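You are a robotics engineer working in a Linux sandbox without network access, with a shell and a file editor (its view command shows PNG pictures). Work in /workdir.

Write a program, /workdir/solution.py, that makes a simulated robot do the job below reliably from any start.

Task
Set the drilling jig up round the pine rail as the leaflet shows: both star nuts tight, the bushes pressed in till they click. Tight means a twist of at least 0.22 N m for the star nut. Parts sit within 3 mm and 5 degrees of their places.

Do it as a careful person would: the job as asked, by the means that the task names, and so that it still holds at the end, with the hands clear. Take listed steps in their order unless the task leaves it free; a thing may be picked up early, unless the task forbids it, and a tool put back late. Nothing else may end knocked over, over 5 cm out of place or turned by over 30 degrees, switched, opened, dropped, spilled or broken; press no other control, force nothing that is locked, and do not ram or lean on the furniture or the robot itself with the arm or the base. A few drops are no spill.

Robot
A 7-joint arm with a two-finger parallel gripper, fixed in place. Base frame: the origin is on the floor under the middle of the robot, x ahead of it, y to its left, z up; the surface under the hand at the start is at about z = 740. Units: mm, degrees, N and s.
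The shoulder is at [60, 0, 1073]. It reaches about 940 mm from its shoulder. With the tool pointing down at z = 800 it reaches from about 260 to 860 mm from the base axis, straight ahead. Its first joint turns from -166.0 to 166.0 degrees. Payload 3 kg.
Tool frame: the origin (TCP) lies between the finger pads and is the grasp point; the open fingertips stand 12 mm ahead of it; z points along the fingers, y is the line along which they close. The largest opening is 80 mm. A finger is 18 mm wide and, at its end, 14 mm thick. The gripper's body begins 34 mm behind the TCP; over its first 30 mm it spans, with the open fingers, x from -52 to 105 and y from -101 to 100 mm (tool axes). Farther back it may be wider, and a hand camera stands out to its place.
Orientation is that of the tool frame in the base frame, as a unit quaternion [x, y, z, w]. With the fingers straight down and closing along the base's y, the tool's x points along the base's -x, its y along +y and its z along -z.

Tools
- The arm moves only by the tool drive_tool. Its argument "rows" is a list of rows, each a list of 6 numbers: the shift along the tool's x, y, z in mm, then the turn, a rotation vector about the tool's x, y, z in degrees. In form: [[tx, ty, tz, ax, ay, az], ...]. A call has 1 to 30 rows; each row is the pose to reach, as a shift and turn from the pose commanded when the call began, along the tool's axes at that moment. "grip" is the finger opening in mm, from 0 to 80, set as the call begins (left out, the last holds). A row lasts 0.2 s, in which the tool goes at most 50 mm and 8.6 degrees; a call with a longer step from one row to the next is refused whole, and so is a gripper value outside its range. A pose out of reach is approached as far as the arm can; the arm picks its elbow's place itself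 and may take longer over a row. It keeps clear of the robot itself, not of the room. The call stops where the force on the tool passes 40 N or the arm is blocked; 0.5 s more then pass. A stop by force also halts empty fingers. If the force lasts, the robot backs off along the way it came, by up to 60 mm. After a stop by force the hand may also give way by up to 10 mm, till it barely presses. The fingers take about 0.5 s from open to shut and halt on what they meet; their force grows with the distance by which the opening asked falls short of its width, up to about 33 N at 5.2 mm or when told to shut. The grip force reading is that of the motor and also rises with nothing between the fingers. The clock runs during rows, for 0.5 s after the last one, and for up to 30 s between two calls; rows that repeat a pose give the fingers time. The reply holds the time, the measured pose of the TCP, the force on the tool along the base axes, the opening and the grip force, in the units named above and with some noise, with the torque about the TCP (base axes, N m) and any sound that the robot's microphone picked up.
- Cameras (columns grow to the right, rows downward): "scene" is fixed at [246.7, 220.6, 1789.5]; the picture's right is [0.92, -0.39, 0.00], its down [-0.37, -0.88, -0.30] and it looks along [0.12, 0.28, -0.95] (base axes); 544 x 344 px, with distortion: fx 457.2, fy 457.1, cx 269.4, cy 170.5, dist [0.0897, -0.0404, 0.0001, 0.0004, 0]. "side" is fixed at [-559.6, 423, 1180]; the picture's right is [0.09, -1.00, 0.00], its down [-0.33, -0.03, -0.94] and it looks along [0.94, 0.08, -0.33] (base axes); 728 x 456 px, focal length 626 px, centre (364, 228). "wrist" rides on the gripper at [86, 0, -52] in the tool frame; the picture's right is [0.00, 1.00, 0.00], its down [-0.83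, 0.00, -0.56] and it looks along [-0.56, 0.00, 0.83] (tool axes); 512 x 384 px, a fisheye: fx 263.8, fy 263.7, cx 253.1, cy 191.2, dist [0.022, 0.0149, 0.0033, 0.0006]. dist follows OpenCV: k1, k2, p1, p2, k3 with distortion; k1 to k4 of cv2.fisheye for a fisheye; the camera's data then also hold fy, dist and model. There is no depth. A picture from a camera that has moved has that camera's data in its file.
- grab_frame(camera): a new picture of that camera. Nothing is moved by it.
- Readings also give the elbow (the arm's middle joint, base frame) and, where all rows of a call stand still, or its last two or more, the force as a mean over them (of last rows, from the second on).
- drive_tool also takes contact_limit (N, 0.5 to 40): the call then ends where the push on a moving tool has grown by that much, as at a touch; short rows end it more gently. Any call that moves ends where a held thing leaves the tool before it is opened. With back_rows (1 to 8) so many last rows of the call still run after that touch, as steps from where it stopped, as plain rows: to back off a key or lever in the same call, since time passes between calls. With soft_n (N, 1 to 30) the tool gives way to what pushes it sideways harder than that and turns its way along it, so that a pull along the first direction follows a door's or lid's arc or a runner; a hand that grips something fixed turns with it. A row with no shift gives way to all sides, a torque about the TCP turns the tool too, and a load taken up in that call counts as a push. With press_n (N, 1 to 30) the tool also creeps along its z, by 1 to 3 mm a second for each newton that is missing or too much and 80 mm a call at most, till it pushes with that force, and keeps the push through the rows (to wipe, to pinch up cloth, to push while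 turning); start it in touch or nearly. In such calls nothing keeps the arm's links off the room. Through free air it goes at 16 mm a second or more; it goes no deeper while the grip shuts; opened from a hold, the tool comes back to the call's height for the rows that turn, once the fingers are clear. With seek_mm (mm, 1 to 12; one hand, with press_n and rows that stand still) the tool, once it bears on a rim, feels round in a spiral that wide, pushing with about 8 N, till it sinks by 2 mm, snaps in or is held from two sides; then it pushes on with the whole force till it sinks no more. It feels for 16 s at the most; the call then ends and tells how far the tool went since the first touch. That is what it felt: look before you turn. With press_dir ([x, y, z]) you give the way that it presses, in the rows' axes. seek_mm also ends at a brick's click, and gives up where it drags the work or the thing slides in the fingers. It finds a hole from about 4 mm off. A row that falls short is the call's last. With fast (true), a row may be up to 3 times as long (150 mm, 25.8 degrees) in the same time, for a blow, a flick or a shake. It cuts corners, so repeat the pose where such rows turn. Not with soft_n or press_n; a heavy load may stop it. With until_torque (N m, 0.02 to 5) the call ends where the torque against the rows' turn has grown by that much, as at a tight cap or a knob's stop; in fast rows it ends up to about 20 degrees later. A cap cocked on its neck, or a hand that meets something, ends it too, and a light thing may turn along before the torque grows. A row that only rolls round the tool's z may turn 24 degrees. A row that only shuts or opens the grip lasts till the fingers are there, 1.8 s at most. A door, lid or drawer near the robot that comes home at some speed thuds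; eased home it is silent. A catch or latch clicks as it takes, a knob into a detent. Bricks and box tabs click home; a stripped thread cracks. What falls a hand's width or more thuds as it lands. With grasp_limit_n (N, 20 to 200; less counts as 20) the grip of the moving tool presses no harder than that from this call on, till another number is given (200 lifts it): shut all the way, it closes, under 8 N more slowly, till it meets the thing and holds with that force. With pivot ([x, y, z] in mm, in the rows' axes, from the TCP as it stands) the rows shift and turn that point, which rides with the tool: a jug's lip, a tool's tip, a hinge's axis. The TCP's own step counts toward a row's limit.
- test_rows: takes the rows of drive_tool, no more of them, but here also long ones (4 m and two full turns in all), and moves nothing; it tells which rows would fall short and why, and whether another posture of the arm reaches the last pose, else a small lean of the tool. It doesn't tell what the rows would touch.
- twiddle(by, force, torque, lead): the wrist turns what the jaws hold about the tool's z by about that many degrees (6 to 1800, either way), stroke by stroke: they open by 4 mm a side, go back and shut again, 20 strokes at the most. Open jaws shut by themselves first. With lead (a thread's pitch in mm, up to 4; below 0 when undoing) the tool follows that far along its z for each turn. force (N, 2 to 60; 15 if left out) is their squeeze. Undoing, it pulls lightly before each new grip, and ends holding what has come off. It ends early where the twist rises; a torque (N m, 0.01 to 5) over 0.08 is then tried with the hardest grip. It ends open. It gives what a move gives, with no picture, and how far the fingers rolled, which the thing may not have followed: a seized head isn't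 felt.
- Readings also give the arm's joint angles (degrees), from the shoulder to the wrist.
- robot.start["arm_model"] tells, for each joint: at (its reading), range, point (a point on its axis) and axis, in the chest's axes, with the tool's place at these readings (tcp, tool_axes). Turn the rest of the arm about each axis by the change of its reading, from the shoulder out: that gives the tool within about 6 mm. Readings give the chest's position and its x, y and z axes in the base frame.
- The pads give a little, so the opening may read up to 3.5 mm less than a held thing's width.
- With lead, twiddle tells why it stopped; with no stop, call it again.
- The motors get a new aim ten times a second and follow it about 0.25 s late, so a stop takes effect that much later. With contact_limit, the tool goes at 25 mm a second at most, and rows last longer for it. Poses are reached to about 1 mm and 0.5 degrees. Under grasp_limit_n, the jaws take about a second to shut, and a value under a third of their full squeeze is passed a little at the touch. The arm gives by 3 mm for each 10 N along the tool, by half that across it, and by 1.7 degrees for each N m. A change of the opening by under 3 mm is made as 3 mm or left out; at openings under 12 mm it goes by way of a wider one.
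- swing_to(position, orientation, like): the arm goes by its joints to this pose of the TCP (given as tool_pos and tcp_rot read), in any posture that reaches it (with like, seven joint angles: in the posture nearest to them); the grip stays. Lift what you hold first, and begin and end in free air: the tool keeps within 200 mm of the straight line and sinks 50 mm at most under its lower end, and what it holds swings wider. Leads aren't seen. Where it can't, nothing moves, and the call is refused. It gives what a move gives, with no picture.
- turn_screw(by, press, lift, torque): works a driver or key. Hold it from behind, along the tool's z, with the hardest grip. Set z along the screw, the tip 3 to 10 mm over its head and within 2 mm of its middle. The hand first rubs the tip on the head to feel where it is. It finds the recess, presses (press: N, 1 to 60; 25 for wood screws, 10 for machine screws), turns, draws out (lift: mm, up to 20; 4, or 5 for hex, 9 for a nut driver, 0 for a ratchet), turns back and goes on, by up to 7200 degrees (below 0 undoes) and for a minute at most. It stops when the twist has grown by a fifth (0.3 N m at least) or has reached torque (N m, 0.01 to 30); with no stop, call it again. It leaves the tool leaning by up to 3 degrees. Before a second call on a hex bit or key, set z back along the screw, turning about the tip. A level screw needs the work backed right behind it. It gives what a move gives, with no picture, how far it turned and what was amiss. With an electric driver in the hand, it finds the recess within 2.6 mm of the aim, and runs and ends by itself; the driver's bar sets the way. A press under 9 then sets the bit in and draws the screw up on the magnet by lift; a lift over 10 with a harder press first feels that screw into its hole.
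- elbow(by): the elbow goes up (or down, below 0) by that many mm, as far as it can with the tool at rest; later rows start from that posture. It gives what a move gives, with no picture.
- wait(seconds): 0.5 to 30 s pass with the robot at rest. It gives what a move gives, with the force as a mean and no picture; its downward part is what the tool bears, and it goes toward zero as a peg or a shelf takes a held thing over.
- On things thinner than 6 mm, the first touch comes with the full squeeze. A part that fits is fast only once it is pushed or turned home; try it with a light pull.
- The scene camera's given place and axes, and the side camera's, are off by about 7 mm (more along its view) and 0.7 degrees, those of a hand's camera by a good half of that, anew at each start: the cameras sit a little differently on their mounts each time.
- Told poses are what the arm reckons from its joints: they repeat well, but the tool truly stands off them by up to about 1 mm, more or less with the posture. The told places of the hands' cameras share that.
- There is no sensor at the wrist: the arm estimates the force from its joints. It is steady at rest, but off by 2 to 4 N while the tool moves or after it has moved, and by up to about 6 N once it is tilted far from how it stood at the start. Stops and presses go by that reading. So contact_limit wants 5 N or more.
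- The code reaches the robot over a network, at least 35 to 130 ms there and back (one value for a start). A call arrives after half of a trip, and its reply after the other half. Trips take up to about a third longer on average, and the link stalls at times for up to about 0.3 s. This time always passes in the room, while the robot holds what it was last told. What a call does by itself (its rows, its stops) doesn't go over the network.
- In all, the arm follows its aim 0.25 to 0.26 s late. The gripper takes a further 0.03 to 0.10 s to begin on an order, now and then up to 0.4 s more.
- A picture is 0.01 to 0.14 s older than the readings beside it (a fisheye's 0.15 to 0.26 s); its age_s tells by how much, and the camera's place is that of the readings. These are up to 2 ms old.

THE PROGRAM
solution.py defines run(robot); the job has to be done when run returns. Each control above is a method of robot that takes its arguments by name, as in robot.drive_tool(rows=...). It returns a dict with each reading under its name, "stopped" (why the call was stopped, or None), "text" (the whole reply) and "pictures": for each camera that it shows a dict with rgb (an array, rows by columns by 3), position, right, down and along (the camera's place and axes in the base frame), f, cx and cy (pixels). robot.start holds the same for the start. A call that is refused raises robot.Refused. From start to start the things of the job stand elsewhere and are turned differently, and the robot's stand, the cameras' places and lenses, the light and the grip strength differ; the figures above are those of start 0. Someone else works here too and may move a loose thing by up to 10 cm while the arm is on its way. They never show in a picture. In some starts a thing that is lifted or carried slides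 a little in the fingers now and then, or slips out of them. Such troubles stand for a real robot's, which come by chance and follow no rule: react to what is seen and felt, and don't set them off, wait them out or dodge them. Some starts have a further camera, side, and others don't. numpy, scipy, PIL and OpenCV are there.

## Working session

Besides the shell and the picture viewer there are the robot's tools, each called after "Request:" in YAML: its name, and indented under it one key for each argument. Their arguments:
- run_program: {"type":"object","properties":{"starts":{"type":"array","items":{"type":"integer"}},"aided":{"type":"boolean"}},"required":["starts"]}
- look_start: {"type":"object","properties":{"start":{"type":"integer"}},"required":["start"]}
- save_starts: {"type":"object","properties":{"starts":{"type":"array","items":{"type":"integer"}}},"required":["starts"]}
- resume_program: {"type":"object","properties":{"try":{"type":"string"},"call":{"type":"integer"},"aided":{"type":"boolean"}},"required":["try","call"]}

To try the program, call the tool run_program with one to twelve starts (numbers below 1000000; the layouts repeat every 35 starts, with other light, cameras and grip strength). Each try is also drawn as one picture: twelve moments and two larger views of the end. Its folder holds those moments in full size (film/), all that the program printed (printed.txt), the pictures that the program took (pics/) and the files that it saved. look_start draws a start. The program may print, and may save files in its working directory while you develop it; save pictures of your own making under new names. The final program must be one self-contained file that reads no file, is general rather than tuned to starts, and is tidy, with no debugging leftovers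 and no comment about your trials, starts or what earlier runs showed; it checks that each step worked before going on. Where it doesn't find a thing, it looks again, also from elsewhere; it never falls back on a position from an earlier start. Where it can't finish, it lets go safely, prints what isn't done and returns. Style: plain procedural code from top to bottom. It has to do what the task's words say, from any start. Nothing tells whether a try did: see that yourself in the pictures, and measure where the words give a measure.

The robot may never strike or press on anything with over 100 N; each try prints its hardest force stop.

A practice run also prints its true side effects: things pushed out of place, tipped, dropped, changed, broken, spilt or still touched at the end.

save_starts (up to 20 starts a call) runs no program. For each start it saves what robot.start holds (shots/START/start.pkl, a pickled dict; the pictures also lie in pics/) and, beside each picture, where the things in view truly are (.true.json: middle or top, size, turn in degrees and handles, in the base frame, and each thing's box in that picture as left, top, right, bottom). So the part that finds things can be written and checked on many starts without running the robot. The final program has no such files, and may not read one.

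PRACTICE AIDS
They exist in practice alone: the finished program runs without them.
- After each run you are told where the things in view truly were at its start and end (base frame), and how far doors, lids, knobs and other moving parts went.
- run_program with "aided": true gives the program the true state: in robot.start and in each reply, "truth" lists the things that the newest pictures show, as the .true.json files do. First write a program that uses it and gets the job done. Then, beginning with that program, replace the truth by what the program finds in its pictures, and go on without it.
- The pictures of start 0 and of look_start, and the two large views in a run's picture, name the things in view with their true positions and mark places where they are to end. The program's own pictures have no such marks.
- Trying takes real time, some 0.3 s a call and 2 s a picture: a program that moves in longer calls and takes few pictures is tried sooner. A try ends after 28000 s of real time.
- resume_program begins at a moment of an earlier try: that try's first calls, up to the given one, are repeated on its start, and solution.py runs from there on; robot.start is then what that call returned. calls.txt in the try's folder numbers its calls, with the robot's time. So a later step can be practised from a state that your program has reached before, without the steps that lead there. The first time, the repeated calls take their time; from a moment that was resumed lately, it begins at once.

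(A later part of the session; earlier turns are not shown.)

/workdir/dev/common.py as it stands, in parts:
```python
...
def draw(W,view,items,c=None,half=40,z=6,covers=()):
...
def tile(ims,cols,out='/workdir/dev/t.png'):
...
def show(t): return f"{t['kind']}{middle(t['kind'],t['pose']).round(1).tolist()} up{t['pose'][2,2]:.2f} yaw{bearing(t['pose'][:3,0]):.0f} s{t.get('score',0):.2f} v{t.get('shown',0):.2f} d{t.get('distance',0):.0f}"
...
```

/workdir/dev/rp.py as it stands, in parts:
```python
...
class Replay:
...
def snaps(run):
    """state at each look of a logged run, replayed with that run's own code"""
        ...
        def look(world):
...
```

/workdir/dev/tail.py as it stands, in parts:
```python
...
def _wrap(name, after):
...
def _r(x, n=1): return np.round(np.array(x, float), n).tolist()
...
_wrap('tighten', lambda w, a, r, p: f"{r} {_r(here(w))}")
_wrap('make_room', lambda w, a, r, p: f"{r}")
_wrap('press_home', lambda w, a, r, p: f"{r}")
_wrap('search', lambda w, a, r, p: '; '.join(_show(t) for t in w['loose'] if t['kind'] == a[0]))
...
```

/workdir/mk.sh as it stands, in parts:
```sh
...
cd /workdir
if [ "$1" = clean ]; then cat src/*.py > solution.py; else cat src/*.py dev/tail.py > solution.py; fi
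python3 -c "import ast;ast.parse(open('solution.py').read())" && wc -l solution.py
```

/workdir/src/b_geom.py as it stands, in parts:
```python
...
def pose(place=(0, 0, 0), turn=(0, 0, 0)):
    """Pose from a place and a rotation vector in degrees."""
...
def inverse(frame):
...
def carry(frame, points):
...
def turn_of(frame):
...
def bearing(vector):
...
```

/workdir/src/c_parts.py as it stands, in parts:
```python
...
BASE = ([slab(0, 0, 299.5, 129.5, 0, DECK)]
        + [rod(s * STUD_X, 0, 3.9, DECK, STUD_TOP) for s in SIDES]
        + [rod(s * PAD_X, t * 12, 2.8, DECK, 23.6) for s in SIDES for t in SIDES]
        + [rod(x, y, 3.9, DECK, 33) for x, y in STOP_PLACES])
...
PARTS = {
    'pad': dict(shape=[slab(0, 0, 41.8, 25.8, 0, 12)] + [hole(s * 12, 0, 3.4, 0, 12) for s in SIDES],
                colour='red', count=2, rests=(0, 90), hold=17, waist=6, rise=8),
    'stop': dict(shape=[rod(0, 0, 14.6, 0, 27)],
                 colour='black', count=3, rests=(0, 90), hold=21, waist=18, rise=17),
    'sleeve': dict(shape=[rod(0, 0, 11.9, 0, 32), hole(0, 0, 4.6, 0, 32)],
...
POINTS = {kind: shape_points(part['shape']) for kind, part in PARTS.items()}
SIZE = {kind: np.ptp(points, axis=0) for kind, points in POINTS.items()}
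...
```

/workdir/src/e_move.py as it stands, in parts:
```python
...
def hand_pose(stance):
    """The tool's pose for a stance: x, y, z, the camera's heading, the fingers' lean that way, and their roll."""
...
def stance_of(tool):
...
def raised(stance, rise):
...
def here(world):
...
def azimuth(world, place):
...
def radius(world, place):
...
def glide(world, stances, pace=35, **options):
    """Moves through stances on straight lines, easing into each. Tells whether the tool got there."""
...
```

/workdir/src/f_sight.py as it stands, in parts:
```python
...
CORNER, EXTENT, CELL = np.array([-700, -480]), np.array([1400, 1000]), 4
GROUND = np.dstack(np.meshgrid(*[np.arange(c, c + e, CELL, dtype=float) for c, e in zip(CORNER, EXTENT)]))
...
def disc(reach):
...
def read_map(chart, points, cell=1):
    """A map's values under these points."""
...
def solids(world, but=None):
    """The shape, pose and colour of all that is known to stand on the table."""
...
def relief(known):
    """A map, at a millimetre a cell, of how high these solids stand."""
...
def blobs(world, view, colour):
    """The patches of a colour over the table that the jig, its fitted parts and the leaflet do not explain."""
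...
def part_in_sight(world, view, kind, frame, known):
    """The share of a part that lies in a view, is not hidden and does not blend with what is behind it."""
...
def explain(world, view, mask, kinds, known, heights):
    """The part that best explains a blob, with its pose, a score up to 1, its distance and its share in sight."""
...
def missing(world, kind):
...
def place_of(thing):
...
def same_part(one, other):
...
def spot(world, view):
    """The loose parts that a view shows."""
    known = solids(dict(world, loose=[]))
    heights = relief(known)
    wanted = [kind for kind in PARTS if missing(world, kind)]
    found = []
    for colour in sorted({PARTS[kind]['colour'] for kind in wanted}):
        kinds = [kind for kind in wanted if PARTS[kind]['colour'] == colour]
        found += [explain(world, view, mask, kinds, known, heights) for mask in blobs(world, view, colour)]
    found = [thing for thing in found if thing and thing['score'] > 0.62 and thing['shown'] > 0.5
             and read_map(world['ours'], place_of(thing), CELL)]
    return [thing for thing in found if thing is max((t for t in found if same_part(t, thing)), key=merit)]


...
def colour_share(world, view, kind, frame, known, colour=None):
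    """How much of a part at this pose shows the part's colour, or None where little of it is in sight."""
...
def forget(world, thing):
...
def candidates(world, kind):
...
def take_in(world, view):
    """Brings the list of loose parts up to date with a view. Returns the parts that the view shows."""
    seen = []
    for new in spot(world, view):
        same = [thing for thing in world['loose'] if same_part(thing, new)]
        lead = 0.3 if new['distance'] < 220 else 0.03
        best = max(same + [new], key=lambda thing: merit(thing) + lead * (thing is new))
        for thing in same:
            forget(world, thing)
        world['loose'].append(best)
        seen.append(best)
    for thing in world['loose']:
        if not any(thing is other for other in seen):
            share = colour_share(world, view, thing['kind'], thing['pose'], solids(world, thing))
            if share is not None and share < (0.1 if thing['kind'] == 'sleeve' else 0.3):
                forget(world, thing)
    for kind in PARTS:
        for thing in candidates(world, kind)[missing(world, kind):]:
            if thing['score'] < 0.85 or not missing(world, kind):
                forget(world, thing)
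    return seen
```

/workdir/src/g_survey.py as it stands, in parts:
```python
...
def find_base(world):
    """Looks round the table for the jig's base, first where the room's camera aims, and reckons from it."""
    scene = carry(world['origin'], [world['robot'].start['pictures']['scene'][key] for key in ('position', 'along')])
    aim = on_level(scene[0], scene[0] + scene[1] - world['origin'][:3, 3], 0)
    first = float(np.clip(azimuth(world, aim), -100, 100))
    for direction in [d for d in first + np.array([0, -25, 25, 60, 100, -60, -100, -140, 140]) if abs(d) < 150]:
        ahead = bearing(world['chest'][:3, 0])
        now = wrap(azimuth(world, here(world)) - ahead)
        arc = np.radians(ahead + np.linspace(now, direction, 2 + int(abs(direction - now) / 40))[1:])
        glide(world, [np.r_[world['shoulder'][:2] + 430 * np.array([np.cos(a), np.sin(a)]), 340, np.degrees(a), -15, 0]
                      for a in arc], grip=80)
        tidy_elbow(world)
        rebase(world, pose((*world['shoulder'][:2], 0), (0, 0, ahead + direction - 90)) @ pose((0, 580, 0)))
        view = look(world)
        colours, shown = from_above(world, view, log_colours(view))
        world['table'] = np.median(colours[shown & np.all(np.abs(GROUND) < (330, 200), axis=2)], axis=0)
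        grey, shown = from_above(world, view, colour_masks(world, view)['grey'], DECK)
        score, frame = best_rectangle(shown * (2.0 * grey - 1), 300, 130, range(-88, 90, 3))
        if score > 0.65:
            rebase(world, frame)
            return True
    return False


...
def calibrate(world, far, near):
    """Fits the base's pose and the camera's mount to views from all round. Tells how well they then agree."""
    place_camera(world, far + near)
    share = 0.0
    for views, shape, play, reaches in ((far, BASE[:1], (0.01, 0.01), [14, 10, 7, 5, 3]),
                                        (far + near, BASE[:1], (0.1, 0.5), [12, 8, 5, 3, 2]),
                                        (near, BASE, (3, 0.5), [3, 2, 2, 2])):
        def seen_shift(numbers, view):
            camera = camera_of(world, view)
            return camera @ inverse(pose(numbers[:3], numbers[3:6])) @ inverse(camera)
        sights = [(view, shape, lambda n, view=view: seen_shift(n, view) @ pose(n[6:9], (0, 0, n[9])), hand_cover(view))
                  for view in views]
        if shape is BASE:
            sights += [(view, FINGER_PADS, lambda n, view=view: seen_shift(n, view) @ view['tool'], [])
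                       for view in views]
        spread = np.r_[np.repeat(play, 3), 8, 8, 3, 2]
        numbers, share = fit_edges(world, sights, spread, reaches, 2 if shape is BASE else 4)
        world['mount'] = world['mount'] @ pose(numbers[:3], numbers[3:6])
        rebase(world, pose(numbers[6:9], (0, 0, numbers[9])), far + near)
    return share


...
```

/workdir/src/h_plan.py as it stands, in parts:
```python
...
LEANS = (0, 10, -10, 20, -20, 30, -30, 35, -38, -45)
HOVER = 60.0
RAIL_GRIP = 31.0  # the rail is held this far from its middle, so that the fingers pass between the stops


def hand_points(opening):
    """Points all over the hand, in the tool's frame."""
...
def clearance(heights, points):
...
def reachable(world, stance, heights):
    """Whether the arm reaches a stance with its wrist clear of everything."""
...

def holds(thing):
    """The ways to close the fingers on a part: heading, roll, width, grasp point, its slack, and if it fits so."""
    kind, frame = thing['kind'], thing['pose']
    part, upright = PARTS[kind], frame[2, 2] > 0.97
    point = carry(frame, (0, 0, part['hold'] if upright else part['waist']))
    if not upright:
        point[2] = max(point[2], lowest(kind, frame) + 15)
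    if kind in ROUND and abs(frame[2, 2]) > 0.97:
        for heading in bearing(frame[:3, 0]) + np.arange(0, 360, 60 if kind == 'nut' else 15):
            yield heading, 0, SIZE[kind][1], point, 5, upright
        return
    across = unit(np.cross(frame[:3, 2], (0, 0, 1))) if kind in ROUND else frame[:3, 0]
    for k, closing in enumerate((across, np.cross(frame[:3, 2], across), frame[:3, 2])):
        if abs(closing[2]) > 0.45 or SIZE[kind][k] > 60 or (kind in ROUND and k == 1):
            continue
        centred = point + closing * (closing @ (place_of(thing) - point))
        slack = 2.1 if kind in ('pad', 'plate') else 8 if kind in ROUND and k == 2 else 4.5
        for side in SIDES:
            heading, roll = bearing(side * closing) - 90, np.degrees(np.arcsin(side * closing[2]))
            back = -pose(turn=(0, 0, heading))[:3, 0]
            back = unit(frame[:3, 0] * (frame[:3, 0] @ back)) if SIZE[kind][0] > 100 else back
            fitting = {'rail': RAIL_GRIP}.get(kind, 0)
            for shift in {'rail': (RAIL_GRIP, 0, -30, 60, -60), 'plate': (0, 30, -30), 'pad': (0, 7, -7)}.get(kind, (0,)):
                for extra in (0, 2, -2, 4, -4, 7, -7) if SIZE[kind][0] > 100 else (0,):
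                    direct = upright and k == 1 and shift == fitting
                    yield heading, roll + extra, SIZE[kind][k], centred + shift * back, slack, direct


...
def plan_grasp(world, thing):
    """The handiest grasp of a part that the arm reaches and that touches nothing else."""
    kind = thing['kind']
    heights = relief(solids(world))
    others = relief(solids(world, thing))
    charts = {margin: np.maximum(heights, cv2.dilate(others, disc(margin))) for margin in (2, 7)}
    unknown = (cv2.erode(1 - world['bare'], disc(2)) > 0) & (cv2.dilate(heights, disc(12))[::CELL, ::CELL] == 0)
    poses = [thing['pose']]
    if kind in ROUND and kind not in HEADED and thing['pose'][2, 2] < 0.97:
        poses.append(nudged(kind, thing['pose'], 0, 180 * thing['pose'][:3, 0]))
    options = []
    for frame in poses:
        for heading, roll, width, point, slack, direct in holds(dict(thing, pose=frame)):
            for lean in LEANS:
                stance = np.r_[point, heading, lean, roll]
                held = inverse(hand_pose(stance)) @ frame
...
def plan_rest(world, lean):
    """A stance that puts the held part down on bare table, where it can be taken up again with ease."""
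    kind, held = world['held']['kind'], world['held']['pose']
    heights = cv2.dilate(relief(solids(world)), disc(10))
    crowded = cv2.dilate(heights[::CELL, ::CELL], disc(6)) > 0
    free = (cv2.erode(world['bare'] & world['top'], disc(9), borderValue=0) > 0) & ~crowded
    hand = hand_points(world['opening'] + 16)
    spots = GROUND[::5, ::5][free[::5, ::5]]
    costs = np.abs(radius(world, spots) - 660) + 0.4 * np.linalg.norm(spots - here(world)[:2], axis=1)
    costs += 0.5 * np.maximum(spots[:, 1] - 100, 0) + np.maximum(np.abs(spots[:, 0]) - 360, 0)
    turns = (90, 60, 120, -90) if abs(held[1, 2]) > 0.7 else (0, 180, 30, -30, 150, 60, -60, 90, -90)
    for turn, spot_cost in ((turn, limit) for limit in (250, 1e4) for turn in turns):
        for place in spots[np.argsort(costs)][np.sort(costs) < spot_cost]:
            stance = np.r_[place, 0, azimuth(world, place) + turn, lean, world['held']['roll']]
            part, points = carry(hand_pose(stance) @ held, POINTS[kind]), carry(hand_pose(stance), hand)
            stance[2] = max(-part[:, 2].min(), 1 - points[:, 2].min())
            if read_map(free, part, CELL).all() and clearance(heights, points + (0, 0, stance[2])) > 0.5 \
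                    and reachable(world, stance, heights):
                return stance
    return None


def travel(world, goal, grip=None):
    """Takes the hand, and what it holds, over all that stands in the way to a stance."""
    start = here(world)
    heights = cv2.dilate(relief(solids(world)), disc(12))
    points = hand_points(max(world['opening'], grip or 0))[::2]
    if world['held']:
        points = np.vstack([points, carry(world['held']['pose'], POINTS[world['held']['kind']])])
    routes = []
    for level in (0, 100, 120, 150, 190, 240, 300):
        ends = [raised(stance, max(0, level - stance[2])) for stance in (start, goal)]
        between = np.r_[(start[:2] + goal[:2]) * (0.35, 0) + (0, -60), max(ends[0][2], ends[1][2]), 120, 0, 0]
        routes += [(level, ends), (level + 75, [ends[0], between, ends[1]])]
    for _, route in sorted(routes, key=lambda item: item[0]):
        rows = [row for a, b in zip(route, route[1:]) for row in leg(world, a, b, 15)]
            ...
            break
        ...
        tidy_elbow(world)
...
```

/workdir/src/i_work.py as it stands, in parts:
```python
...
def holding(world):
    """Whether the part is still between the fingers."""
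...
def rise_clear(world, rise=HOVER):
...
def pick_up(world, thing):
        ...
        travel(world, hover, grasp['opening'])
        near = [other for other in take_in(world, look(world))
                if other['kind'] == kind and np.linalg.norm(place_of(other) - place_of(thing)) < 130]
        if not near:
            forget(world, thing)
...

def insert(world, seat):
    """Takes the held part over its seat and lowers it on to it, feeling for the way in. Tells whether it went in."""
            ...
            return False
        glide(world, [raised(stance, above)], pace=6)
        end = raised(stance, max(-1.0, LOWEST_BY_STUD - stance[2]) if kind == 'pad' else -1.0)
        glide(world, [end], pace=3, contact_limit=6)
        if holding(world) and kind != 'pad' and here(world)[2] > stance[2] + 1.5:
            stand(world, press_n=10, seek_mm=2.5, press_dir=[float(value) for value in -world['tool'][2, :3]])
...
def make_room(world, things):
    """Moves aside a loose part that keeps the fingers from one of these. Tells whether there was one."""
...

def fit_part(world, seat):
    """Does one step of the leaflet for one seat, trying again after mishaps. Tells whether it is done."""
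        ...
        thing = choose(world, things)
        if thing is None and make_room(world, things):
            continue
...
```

View /workdir/dev/t.png

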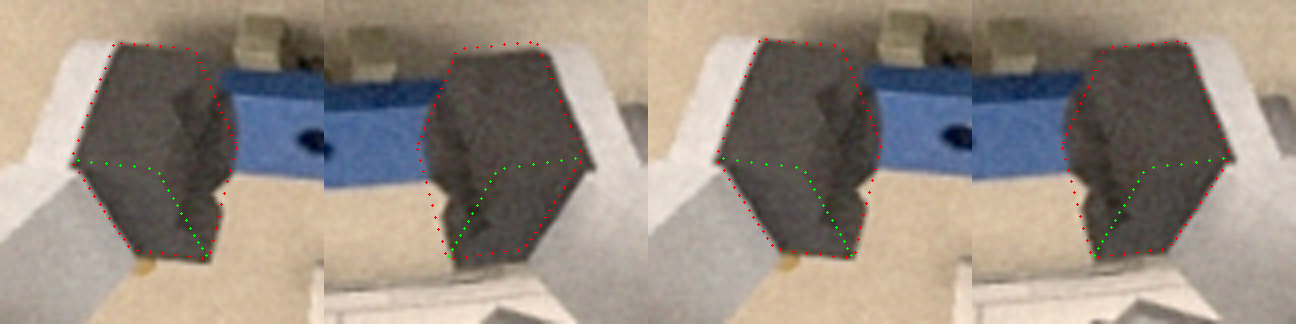

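```bash
cd /workdir && cat > dev/q9.py <<'E'
exec(open('/workdir/dev/rp.py').read())
np.set_printoptions(suppress=True,linewidth=200)
for run in ('runs/021_start15','runs/021_start5','runs/019_start0'):
  S,log=snaps(run);W=dict(S[1]['w'])
  V=[s['view'] for s in S if s['fn'][0]=='look_from' and 'take_stock' in s['fn']]
  pc=place_camera
  for k in range(3):
    sh=calibrate(W,V[:6],V[6:]);place_camera=lambda *a:0
    print(run,W['mount'][:3,3].round(1),round(sh,3),turn_of(inverse(W['told_mount'])@W['mount']).round(2),round(inverse(W['origin'])[2,3],1))
  place_camera=pc
E
python3 dev/q9.py; grep -v measure_hold runs/021_start2/trace.txt | cut -c1-220 | sed -n 4,22p; tail -12 runs/021_start21/trace.txt | cut -c1-200
```

```text
runs/021_start15 [ 91.5  -2.2 -53.6] 0.904 [ 0.23  0.67 -0.16] 740.4
runs/021_start15 [ 91.5  -2.4 -53.6] 0.902 [ 0.23  0.72 -0.21] 740.5
runs/021_start15 [ 91.5  -2.4 -53.6] 0.901 [ 0.23  0.72 -0.21] 740.5
runs/021_start5 [ 80.2   3.1 -45. ] 0.93 [-0.31  0.06  0.45] 741.0
runs/021_start5 [ 80.    3.2 -45.2] 0.922 [-0.24  0.06  0.29] 741.0
runs/021_start5 [ 80.    3.2 -45.2] 0.919 [-0.22  0.06  0.27] 741.0
runs/019_start0 [ 84.2   3.9 -53.4] 0.937 [-0.11  0.82 -0.08] 740.1
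runs/019_start0 [ 84.2   3.8 -53.4] 0.939 [-0.11  0.83 -0.09] 740.1
runs/019_start0 [ 84.1   3.8 -53.4] 0.937 [-0.11  0.83 -0.1 ] 740.1
[32 56s] pick_up: pad[-192.9, -219.3, 6.0] up1.00 yaw-147 s0.99 -> [-192.6, -218.8, 17.0, -146.6, 0.0, 0.0] direct=True m7 cost 3
[36 65s] insert: True off [-0.2, 0.6, 3.3, -0.1, 0.2, 0.3]
[40 70s] seated: pad True [0.4, 0.3, 0.6] tilt 0.2
[42 73s] pick_up: pad[33.8, 160.2, 6.0] up1.00 yaw-178 s0.80 FAILED
[44 76s] search: pad[33.5, 160.2, 6.0] up1.00 yaw-178 s0.94
[46 79s] pick_up: pad[33.5, 160.2, 6.0] up1.00 yaw-178 s0.94 FAILED
[48 82s] search: pad[33.7, 160.6, 6.0] up1.00 yaw-178 s0.95
[50 85s] pick_up: pad[33.7, 160.6, 6.0] up1.00 yaw-178 s0.95 FAILED
[52 88s] search: pad[33.0, 160.6, 6.0] up1.00 yaw-178 s0.97
[59 98s] pick_up: sleeve[-26.7, 173.6, 16.0] up1.00 yaw0 s0.94 -> [-26.5, 173.9, 27.0, 90.0, 0.0, 0.0] direct=True m7 cost 2
[63 108s] put_down: [-260.0, 79.2, 87.3, -246.5, -1.3, -0.2]
[63 108s] make_room: True
[70 119s] pick_up: pad[33.3, 160.5, 6.0] up1.00 yaw-178 s0.70 -> [32.7, 172.6, 17.0, -267.9, 0.0, 0.0] direct=False m7 cost 107
[74 128s] put_down: [219.4, 159.3, 77.5, 72.4, 5.2, 0.2]
[82 141s] pick_up: pad[217.1, 151.6, 7.7] up1.00 yaw162 s0.70 -> [215.9, 149.7, 17.0, -197.2, 0.0, 0.0] direct=True m7 cost 3
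[86 149s] insert: True off [-0.2, 0.6, 3.6, 0.1, 0.1, 0.0]
[90 154s] seated: pad True [-0.3, -0.1, 0.4] tilt 0.3
[97 165s] pick_up: stop[-176.9, 94.2, 13.5] up1.00 yaw-0 s1.01 -> [-176.4, 94.2, 21.0, 89.9, 0.0, 0.0] direct=True m7 cost 2
[102]   drive_tool stopped in row 2: it sank and bears again, or is held from two sides; the commanded pose i 
[142 244s] search: sleeve[-198.4, 21.7, 16.0] up1.00 yaw0 s0.90
[148 253s] measure_hold: True d[-0.4, -0.1, 0.2] turn[0.0, -1.0, 0.0] open 23.1
[149 255s] pick_up: sleeve[-198.4, 21.7, 16.0] up1.00 yaw0 s0.90 -> [-199.0, 21.6, 27.0, 135.1, 0.0, 0.0] direct=True m7 cost 0
[151 259s] measure_hold: True d[0.0, -0.1, -0.0] turn[0.1, -0.0, 0.0] open 23.1
[153 265s] insert: True off [0.4, 0.7, 0.3, 360.0, -0.1, 0.1]
[157 270s] seated: sleeve True [0.3, -0.0, -0.4] tilt 0.2
[157 270s] make_room: False
[171 292s] search: rail[-308.2, 183.1, 10.0] up1.00 yaw-172 s0.99
[171 292s] make_room: False
[185 315s] search: rail[-308.5, 182.8, 10.0] up1.00 yaw-171 s0.99
[185 315s] make_room: False
cpu 25
```

```bash
cd /workdir && cat > dev/q9.py <<'E'
exec(open('/workdir/dev/rp.py').read())
np.set_printoptions(suppress=True,linewidth=200)
S,log=snaps('runs/021_start2')
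ims=[]
for s in S:
    if s['i'] in (42,46):
        W,v=s['w'],s['view'];known=solids(dict(W,loose=[]));h=relief(known)
        for m in blobs(W,v,'red'):
            t=explain(W,v,m,['pad'],known,h);print(s['i'],t and show(t))
        t=[t for t in W['loose'] if t['kind']=='pad'][0]
        ims+=[draw(W,v,[(PARTS['pad']['shape'],t['pose'])],place_of(t),80,2)]
        print(colour_share(W,v,'pad',t['pose'],solids(W,t)))
S,log=snaps('runs/021_start21')
s=S[-5];W=s['w'];ims.append(draw(W,s['view'],[(PARTS['rail']['shape'],candidates(W,'rail')[0]['pose'])],None,80,1))
print(W['shoulder'],W['fixed'][2][1][:2,3],bearing(W['fixed'][2][1][:3,0]),[show(t) for t in W['loose']])
tile(ims,3)
E
python3 dev/q9.py
```

```text
42 None
None
46 None
NoneTraceback (most recent call last):
  File "/workdir/dev/q9.py", line 14, in <module>
    s=S[-5];W=s['w'];ims.append(draw(W,s['view'],[(PARTS['rail']['shape'],candidates(W,'rail')[0]['pose'])],None,80,1))
                                                                          ~~~~~~~~~~~~~~~~~~~~^^^
IndexError: list index out of range
```

View /workdir/dev/t.png

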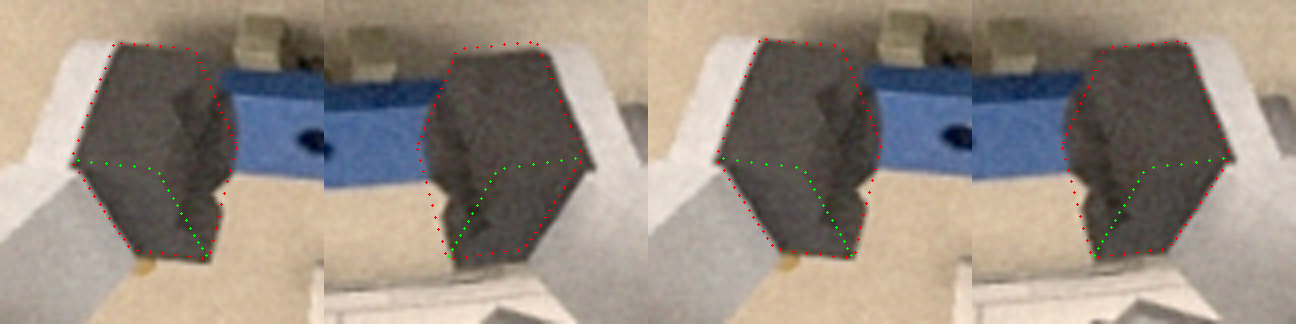

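```bash
cd /workdir && sed -i "s/s=S\[-5\];W=s\['w'\];/s=S[-5];W=dict(s['w'],loose=S[-1]['w']['loose']);/" dev/q9.py && python3 dev/q9.py
```

```text
42 None
None
46 None
NoneTraceback (most recent call last):
  File "/workdir/dev/q9.py", line 14, in <module>
    s=S[-5];W=dict(s['w'],loose=S[-1]['w']['loose']);ims.append(draw(W,s['view'],[(PARTS['rail']['shape'],candidates(W,'rail')[0]['pose'])],None,80,1))
                                                                                                          ~~~~~~~~~~~~~~~~~~~~^^^
IndexError: list index out of range
```

View /workdir/dev/t.png

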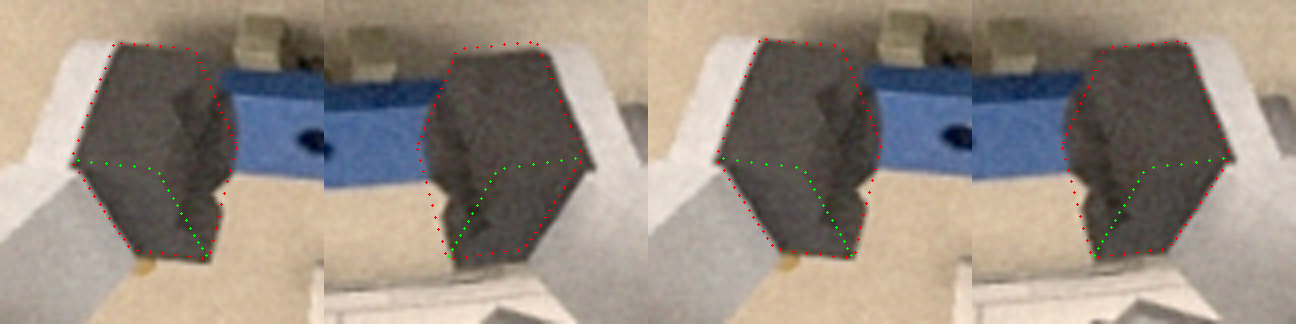

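```bash
cd /workdir && sed -i "s/s=S\[-5\];W=dict(s\['w'\],loose=S\[-1\]\['w'\]\['loose'\]);/s=S[-5];W=dict(s['w'],loose=[x for x in S if x['i']==157][0]['w']['loose']);/" dev/q9.py && python3 dev/q9.py
```

```text
42 None
None
46 None
None
[  -3.83024099 -589.40619673  333.07278337] [-111.00483645  257.90624309] 1.9310307351953089 ['nut[227.9, -173.8, 14.0] up1.00 yaw-3 s0.96 v1.00 d136', 'bush[346.2, 89.5, 11.5] up1.00 yaw-0 s0.97 v1.00 d216', 'nut[340.9, -142.0, 14.0] up1.00 yaw12 s0.94 v1.00 d145', 'plate[-0.3, 123.2, 19.0] up1.00 yaw180 s1.01 v0.56 d169', 'bush[80.2, -121.6, 11.5] up1.00 yaw0 s0.97 v1.00 d195', 'rail[-308.0, 184.2, 10.0] up1.00 yaw-172 s0.99 v1.00 d362']
```

View /workdir/dev/t.png

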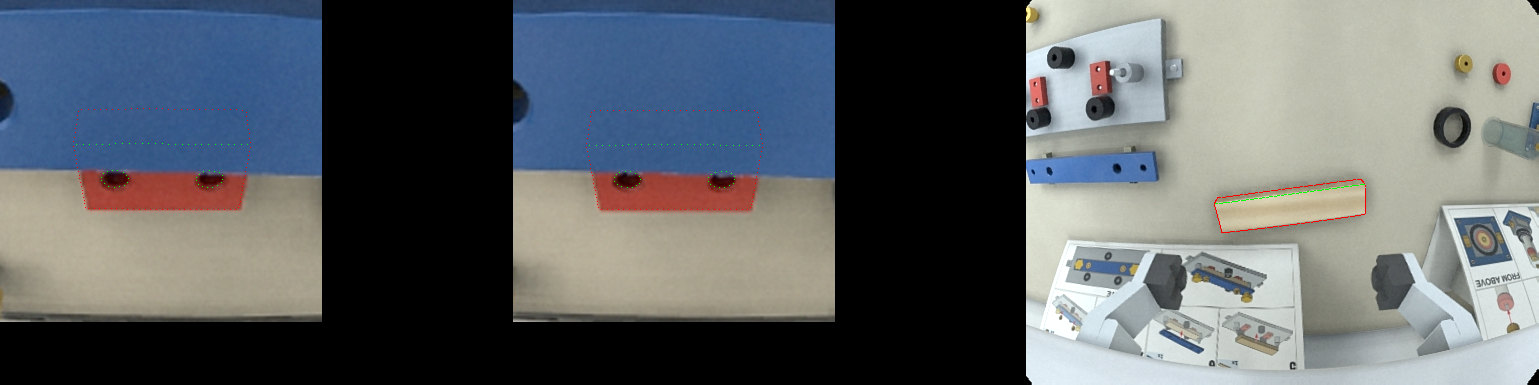

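```bash
cd /workdir && python3 - <<'E'
def sub(p,a,b,n=1):
    s=open(p).read();assert s.count(a)>=1,(p,a);open(p,'w').write(s.replace(a,b) if n==0 else s.replace(a,b,n))
sub('src/g_survey.py',"(near, BASE, (3, 0.5), [3, 2, 2, 2])","(near, BASE, (3, 0.5), [3, 3, 2, 2, 2, 2])")
# covers in spot
sub('src/f_sight.py','''    known = solids(dict(world, loose=[]))
    heights = relief(known)
    wanted = [kind for kind in PARTS if missing(world, kind)]
    found = []
    for colour in sorted({PARTS[kind]['colour'] for kind in wanted}):
        kinds = [kind for kind in wanted if PARTS[kind]['colour'] == colour]
''','''    wanted = [kind for kind in PARTS if missing(world, kind)]
    found = []
    for colour in sorted({PARTS[kind]['colour'] for kind in wanted}):
        kinds = [kind for kind in wanted if PARTS[kind]['colour'] == colour]
        sure = [thing for thing in world['loose'] if thing['kind'] not in kinds and thing['score'] > 0.85]
        known = solids(dict(world, loose=sure))
        heights = relief(known)
''')
sub('src/f_sight.py','''    seen = []
    for new in spot(world, view):''','''    for thing in world['loose']:
        share = colour_share(world, view, thing['kind'], thing['pose'], solids(world, thing))
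        if share is not None and share < (0.1 if thing['kind'] == 'sleeve' else 0.3):
            forget(world, thing)
    seen = []
    for new in spot(world, view):''')
sub('src/f_sight.py','''    for thing in world['loose']:
        if not any(thing is other for other in seen):
            share = colour_share(world, view, thing['kind'], thing['pose'], solids(world, thing))
            if share is not None and share < (0.1 if thing['kind'] == 'sleeve' else 0.3):
                forget(world, thing)
    for kind in PARTS:''','''    for kind in PARTS:''')
sub('src/i_work.py','''        near = [other for other in take_in(world, look(world))
                if other['kind'] == kind and np.linalg.norm(place_of(other) - place_of(thing)) < 130]
''','''        view = look(world)
        near = [other for other in take_in(world, view)
                if other['kind'] == kind and np.linalg.norm(place_of(other) - place_of(thing)) < 130]
        if any(other is thing for other in world['loose']) \\
                and part_in_sight(world, view, kind, thing['pose'], solids(world, thing)) < 0.7:
            near.append(thing)
''')
# rest spots within upright reach
sub('src/h_plan.py',"    spots = GROUND[::5, ::5][free[::5, ::5]]\n","    spots = GROUND[::5, ::5][free[::5, ::5] & (radius(world, GROUND[::5, ::5]) < EASY_REACH)]\n")
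sub('src/h_plan.py',"HOVER = 60.0\n","HOVER = 60.0\nEASY_REACH = 745.0  # within this distance of the shoulder the fingers can point straight down\n")
sub('src/h_plan.py','''    unknown = (cv2.erode(1 - world['bare'], disc(2)) > 0) & (cv2.dilate(heights, disc(12))[::CELL, ::CELL] == 0)
''','''    unknown = unexplained(world, heights)
''')
sub('src/h_plan.py','''def holds(thing):''','''def unexplained(world, heights):
    """A map of where the table has not been seen bare, though nothing is known to stand there."""
    return (cv2.erode(1 - world['bare'], disc(2)) > 0) & (cv2.dilate(heights, disc(12))[::CELL, ::CELL] == 0)


def holds(thing):''')
sub('src/h_plan.py','''def travel(world''','''def plan_slide(world, thing):
    """A stance with the shut fingertips on a part, and a shift that slides the part to where it can be gripped."""
    heights = relief(solids(world, thing))
    walls, unknown = cv2.dilate(heights, disc(4)), unexplained(world, relief(solids(world)))
    outline, hand = carry(thing['pose'], POINTS[thing['kind']]), hand_points(0)
    top = np.r_[place_of(thing)[:2], outline[:, 2].max()]
    outward = azimuth(world, top)
    for distance, turn in itertools.product((45, 75, 110), (0, 30, -30, 60, -60, 90, -90, 135, -135, 180)):
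        shift = -distance * pose(turn=(0, 0, outward + turn))[:3, 0]
        way = np.linspace(0, 1, 9)[:, None, None] * shift
        swept = (outline + way[2:]).reshape(-1, 3)
        moved = dict(thing, pose=pose(shift) @ thing['pose'])
        after = dict(world, loose=[moved if other is thing else other for other in world['loose']])
        if clearance(heights, swept) < -1.5 or read_map(unknown | (world['top'] == 0), swept, CELL).mean() > 0.02 \\
                or plan_grasp(after, moved) is None:
            continue
        for lean, heading in itertools.product((0, 10, 20, 30, 38), outward + np.array([0, 25, -25, 55, -55, 90, -90])):
            stance = np.r_[0, 0, 0, heading, lean, 0.0]
            points = carry(hand_pose(stance), hand)
            stance[:3] = top - points[points[:, 2] < points[:, 2].min() + 0.5].mean(0)
            if clearance(walls, (points + stance[:3] + way).reshape(-1, 3)) > 3 \\
                    and reachable(world, stance, walls) and reachable(world, stance + np.r_[shift, 0, 0, 0], walls):
                return stance, shift
    return None


def travel(world''')
sub('src/i_work.py','''def fit_part(world''','''def slide_free(world, things):
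    """Slides one of these parts, with the fingertips, to where it can be gripped. Tells whether that was tried."""
    for thing in things:
        plan = plan_slide(world, thing)
        if plan is None:
            continue
        travel(world, raised(plan[0], HOVER), 70)
        take_in(world, look(world))
        thing = next((other for other in world['loose'] if same_part(other, thing)), None)
        plan = thing and plan_slide(world, thing)
        if plan:
            stance, shift = plan
            travel(world, raised(stance, 15), 0)
            if not glide(world, [raised(stance, -7)], pace=3, contact_limit=6) or world['reading']['stopped']:
                glide(world, [np.r_[stance[:2] + shift[:2], here(world)[2] - 2, stance[3:]]], pace=5)
                thing.update(pose=pose(shift) @ thing['pose'], score=0.7, distance=300)
            rise_clear(world)
        return True
    return False


def fit_part(world''')
sub('src/i_work.py',"if thing is None and make_room(world, things):","if thing is None and (make_room(world, things) or slide_free(world, things)):")
sub('src/i_work.py',"if not glide(world, [raised(stance, -7)], pace=3, contact_limit=6) or world['reading']['stopped']:","if not glide(world, [raised(stance, -7)], pace=3, contact_limit=6):")
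# rail
sub('src/i_work.py','''def insert(world, seat):''','''def hook_in(world, stance):
    """Dips the rail's far edge in front of the two stops, lays it against them, and swings the near edge in."""
    edge = pose((0, SIZE['rail'][1] / 2, 28))
    way = [pose((0, aside, rise)) @ edge @ pose(turn=(-roll, 0, 0)) @ inverse(edge) @ hand_pose(stance)
           for aside, rise, roll in ((-3, 21, 10), (-3, 11, 10), (1.3, 11, 10), (2, 10.5, 0), (0, 9, 0))]
    glide(world, [stance_of(tool) for tool in way], pace=4, contact_limit=20)


def insert(world, seat):''')
sub('src/i_work.py','''        glide(world, [raised(stance, above)], pace=6)
        end =''','''        glide(world, [raised(stance, above)], pace=6)
        if kind == 'rail':
            hook_in(world, stance)
        end =''')
sub('src/i_work.py',"if holding(world) and kind != 'pad' and here","if holding(world) and kind not in ('pad', 'rail') and here")
sub('dev/tail.py',"_wrap('press_home'","_wrap('slide_free', lambda w, a, r, p: f\"{r} {_r(here(w))}\")\n_wrap('hook_in', lambda w, a, r, p: f\"{_r(here(w)-a[0])} F{w['reading']['ft_force']} {w['reading']['stopped']}\")\n_wrap('press_home'")
sub('dev/sum.py',"'make_room',","'make_room','slide_free','hook_in',")
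E
cat > dev/q9.py <<'E'
exec(open('/workdir/dev/rp.py').read())
np.set_printoptions(suppress=True,linewidth=200)
S,log=snaps('runs/021_start21')
W=[x for x in S if x['i']==157][0]['w'];t0=time.time()
print(plan_slide(W,candidates(W,'rail')[0]),time.time()-t0)
S,log=snaps('runs/021_start2')
for s in S:
    if s['i'] in (42,46):
        W,v=s['w'],s['view'];t0=time.time();print([show(t) for t in take_in(W,v)],time.time()-t0)
        t=[t for t in W['loose'] if t['kind']=='pad'][0];print(show(t),part_in_sight(W,v,'pad',t['pose'],solids(W,t)))
E
python3 dev/q9.py; python3 dev/p5.py 2>&1 | cut -c1-260; ./mk.sh
```

```text
(array([-309.71176602,  188.49631455,   34.99534912,  111.46540648,   20.        ,    0.        ]), array([ 16.46727305, -41.87874065,  -0.        ])) 0.2732408046722412
['plate[0.7, 123.3, 19.0] up1.00 yaw-180 s1.01 v0.85 d108', 'sleeve[-26.7, 174.3, 16.0] up1.00 yaw0 s0.79 v0.83 d155', 'bush[103.5, 231.1, 11.5] up1.00 yaw0 s0.71 v1.00 d204'] 0.5253207683563232
pad[33.8, 160.2, 6.0] up1.00 yaw-178 s0.80 v1.00 d354 0.47619047619047616
['plate[0.6, 123.6, 19.0] up1.00 yaw-180 s1.00 v0.87 d109', 'sleeve[-26.9, 174.6, 16.0] up1.00 yaw0 s0.84 v0.83 d156', 'bush[103.2, 231.5, 11.5] up1.00 yaw0 s0.71 v1.00 d204'] 0.5088748931884766
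pad[33.5, 160.2, 6.0] up1.00 yaw-178 s0.94 v1.00 d230 0.4642857142857143
0 0.95 [-0.   0.   0.1] [0.   0.   0.25] [ 0.7 -0.2  0.1] [-0.03 -0.19  0.19]
   [ 97. 191.] 2 top [-688. -312.] [428. 516.] 3.4
   pad:1.7/0.99 pad:1.0/1.00 stop:0.5/0.95 stop:0.4/1.00 stop:2.4/0.99 rail:1.2/0.98 sleeve:2.7/0.94 sleeve:1.2/0.97 plate:2.4/1.01 bush:0.7/0.91 bush:0.5/0.89 nut:1.6/0.97 nut:0.4/0.94 12.1
   plan stop[-253.5, 139.3, 13.5] up1.00 yaw0 s0.99 v0.90 d355 831 ([-253.0, 139.0, 21.0, 150.0, 20.0, 0.0], False, 7, 119) 0.3
   plan plate[-1.2, 123.0, 19.0] up1.00 yaw180 s1.01 v0.68 d166 727 ([-1.0, 123.0, 28.0, -180.0, 0.0, -4.0], True, 2, 65) 0.1
4 0.93 [-0.  -0.  -0.2] [0.   0.   0.11] [ 0.2  0.5 -0.2] [ 0.13 -0.05  0.08]
   [-74. 241.] -3 top [-688. -312.] [428. 516.] 3.4
   pad:0.7/0.96 pad:1.3/0.95 stop:3.1/0.97 stop:1.8/0.99 stop:1.5/0.97 rail:0.6/0.99 sleeve:0.5/0.92 sleeve:1.8/0.96 plate:1.4/1.02 bush:2.1/0.89LYING bush:2.7/0.90 nut:1.7/0.98 nut:2.2/1.01 11.2
   plan stop[180.3, 249.1, 13.5] up1.00 yaw0 s0.99 v1.00 d376 837 ([180.0, 249.0, 22.0, 135.0, 30.0, 0.0], False, 7, 130) 0.1
   plan stop[-359.5, 73.6, 13.5] up1.00 yaw0 s0.97 v1.00 d360 834 ([-359.0, 74.0, 21.0, 150.0, 20.0, 0.0], False, 7, 119) 0.3
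   plan pad[-263.3, 183.6, 6.0] up1.00 yaw-142 s0.95 v1.00 d410 874 ([-259.0, 178.0, 17.0, -52.0, -30.0, 0.0], False, 7, 137) 0.2
   plan bush[168.8, -31.4, 11.8] up0.00 yaw-7 s0.89 v1.00 d265 557 ([169.0, -31.0, 22.0, -187.0, 0.0, 0.0], np.False_, 2, 239) 0.1
16 0.95 [ 0.  -0.  -0.5] [0.   0.   0.03] [ 0.4  0.3 -0.5] [ 0.03 -0.1   0.  ]
   [ 44. 261.] 1 top [-688. -312.] [428. 516.] 3.1
   pad:1.9/0.99 pad:1.0/0.99 stop:1.1/1.01 stop:1.7/0.96 stop:1.9/1.00 rail:1.7/1.00 sleeve:1.6/0.95 sleeve:1.9/0.96 plate:1.4/1.01 bush:2.1/0.96 bush:1.6/0.99 nut:2.7/0.95 nut:2.3/0.97 11.5
   plan nut[307.7, 141.5, 14.0] up1.00 yaw-2 s0.97 v1.00 d437 822 ([308.0, 141.0, 26.0, 58.0, 10.0, 0.0], False, 7, 111) 0.1
   plan stop[54.4, 191.4, 13.5] up1.00 yaw0 s1.01 v1.00 d259 830 ([54.0, 191.0, 21.0, 120.0, 20.0, 0.0], False, 7, 119) 0.2
   plan stop[-132.3, 181.1, 13.5] up1.00 yaw-0 s1.00 v0.72 d242 839 ([-132.0, 181.0, 21.0, 135.0, 20.0, 0.0], False, 7, 119) 0.2
24 0.95 [-0.  -0.  -0.2] [ 0.    0.   -0.09] [-0.5  0.4 -0.2] [ 0.1   0.12 -0.07]
   [ 66. 233.] -1 top [-688. -312.] [428. 516.] 3.1
   pad:1.5/0.97 pad:0.9/0.97 stop:1.1/0.99 stop:1.3/1.00 stop:1.8/1.01 rail:1.7/0.97 sleeve:3.4/0.94 sleeve:2.1/0.94 plate:0.6/1.02 bush:0.9/0.91 bush:1.0/0.96 nut:1.9/0.96 nut:1.5/0.97 10.0
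26 0.94 [0.  0.  0.1] [ 0.  0. -0.] [ 0.9 -0.3  0.1] [-0.03 -0.2  -0.01]
   [147. 226.] 11 top [-688. -312.] [428. 516.] 3.1
   pad:1.4/0.96 pad:1.1/0.98 stop:1.1/0.96 stop:1.2/0.96 stop:1.0/0.99 rail:0.8/0.97 sleeve:0.6/0.91 sleeve:0.4/0.83 plate:0.7/1.01 bush:1.2/0.93 bush:1.0/0.91 nut:0.3/0.98 nut:0.9/0.98 10.6
32 0.96 [ 0.  -0.   0.1] [0.  0.  0.1] [0.1 0.5 0.1] [ 0.16 -0.03  0.09]
   [143. 232.] 6 top [-688. -316.] [432. 516.] 3.2
   pad:1.6/0.99 pad:1.5/0.97 stop:1.3/0.97 stop:1.3/0.96 stop:2.7/0.99 rail:1.3/0.98 sleeve:0.5/0.91 sleeve:2.9/0.89 plate:0.7/1.02 bush:0.6/0.96 bush:1.1/0.91 nut:1.1/0.97 nut:1.3/0.95 11.9
1580 solution.py
```

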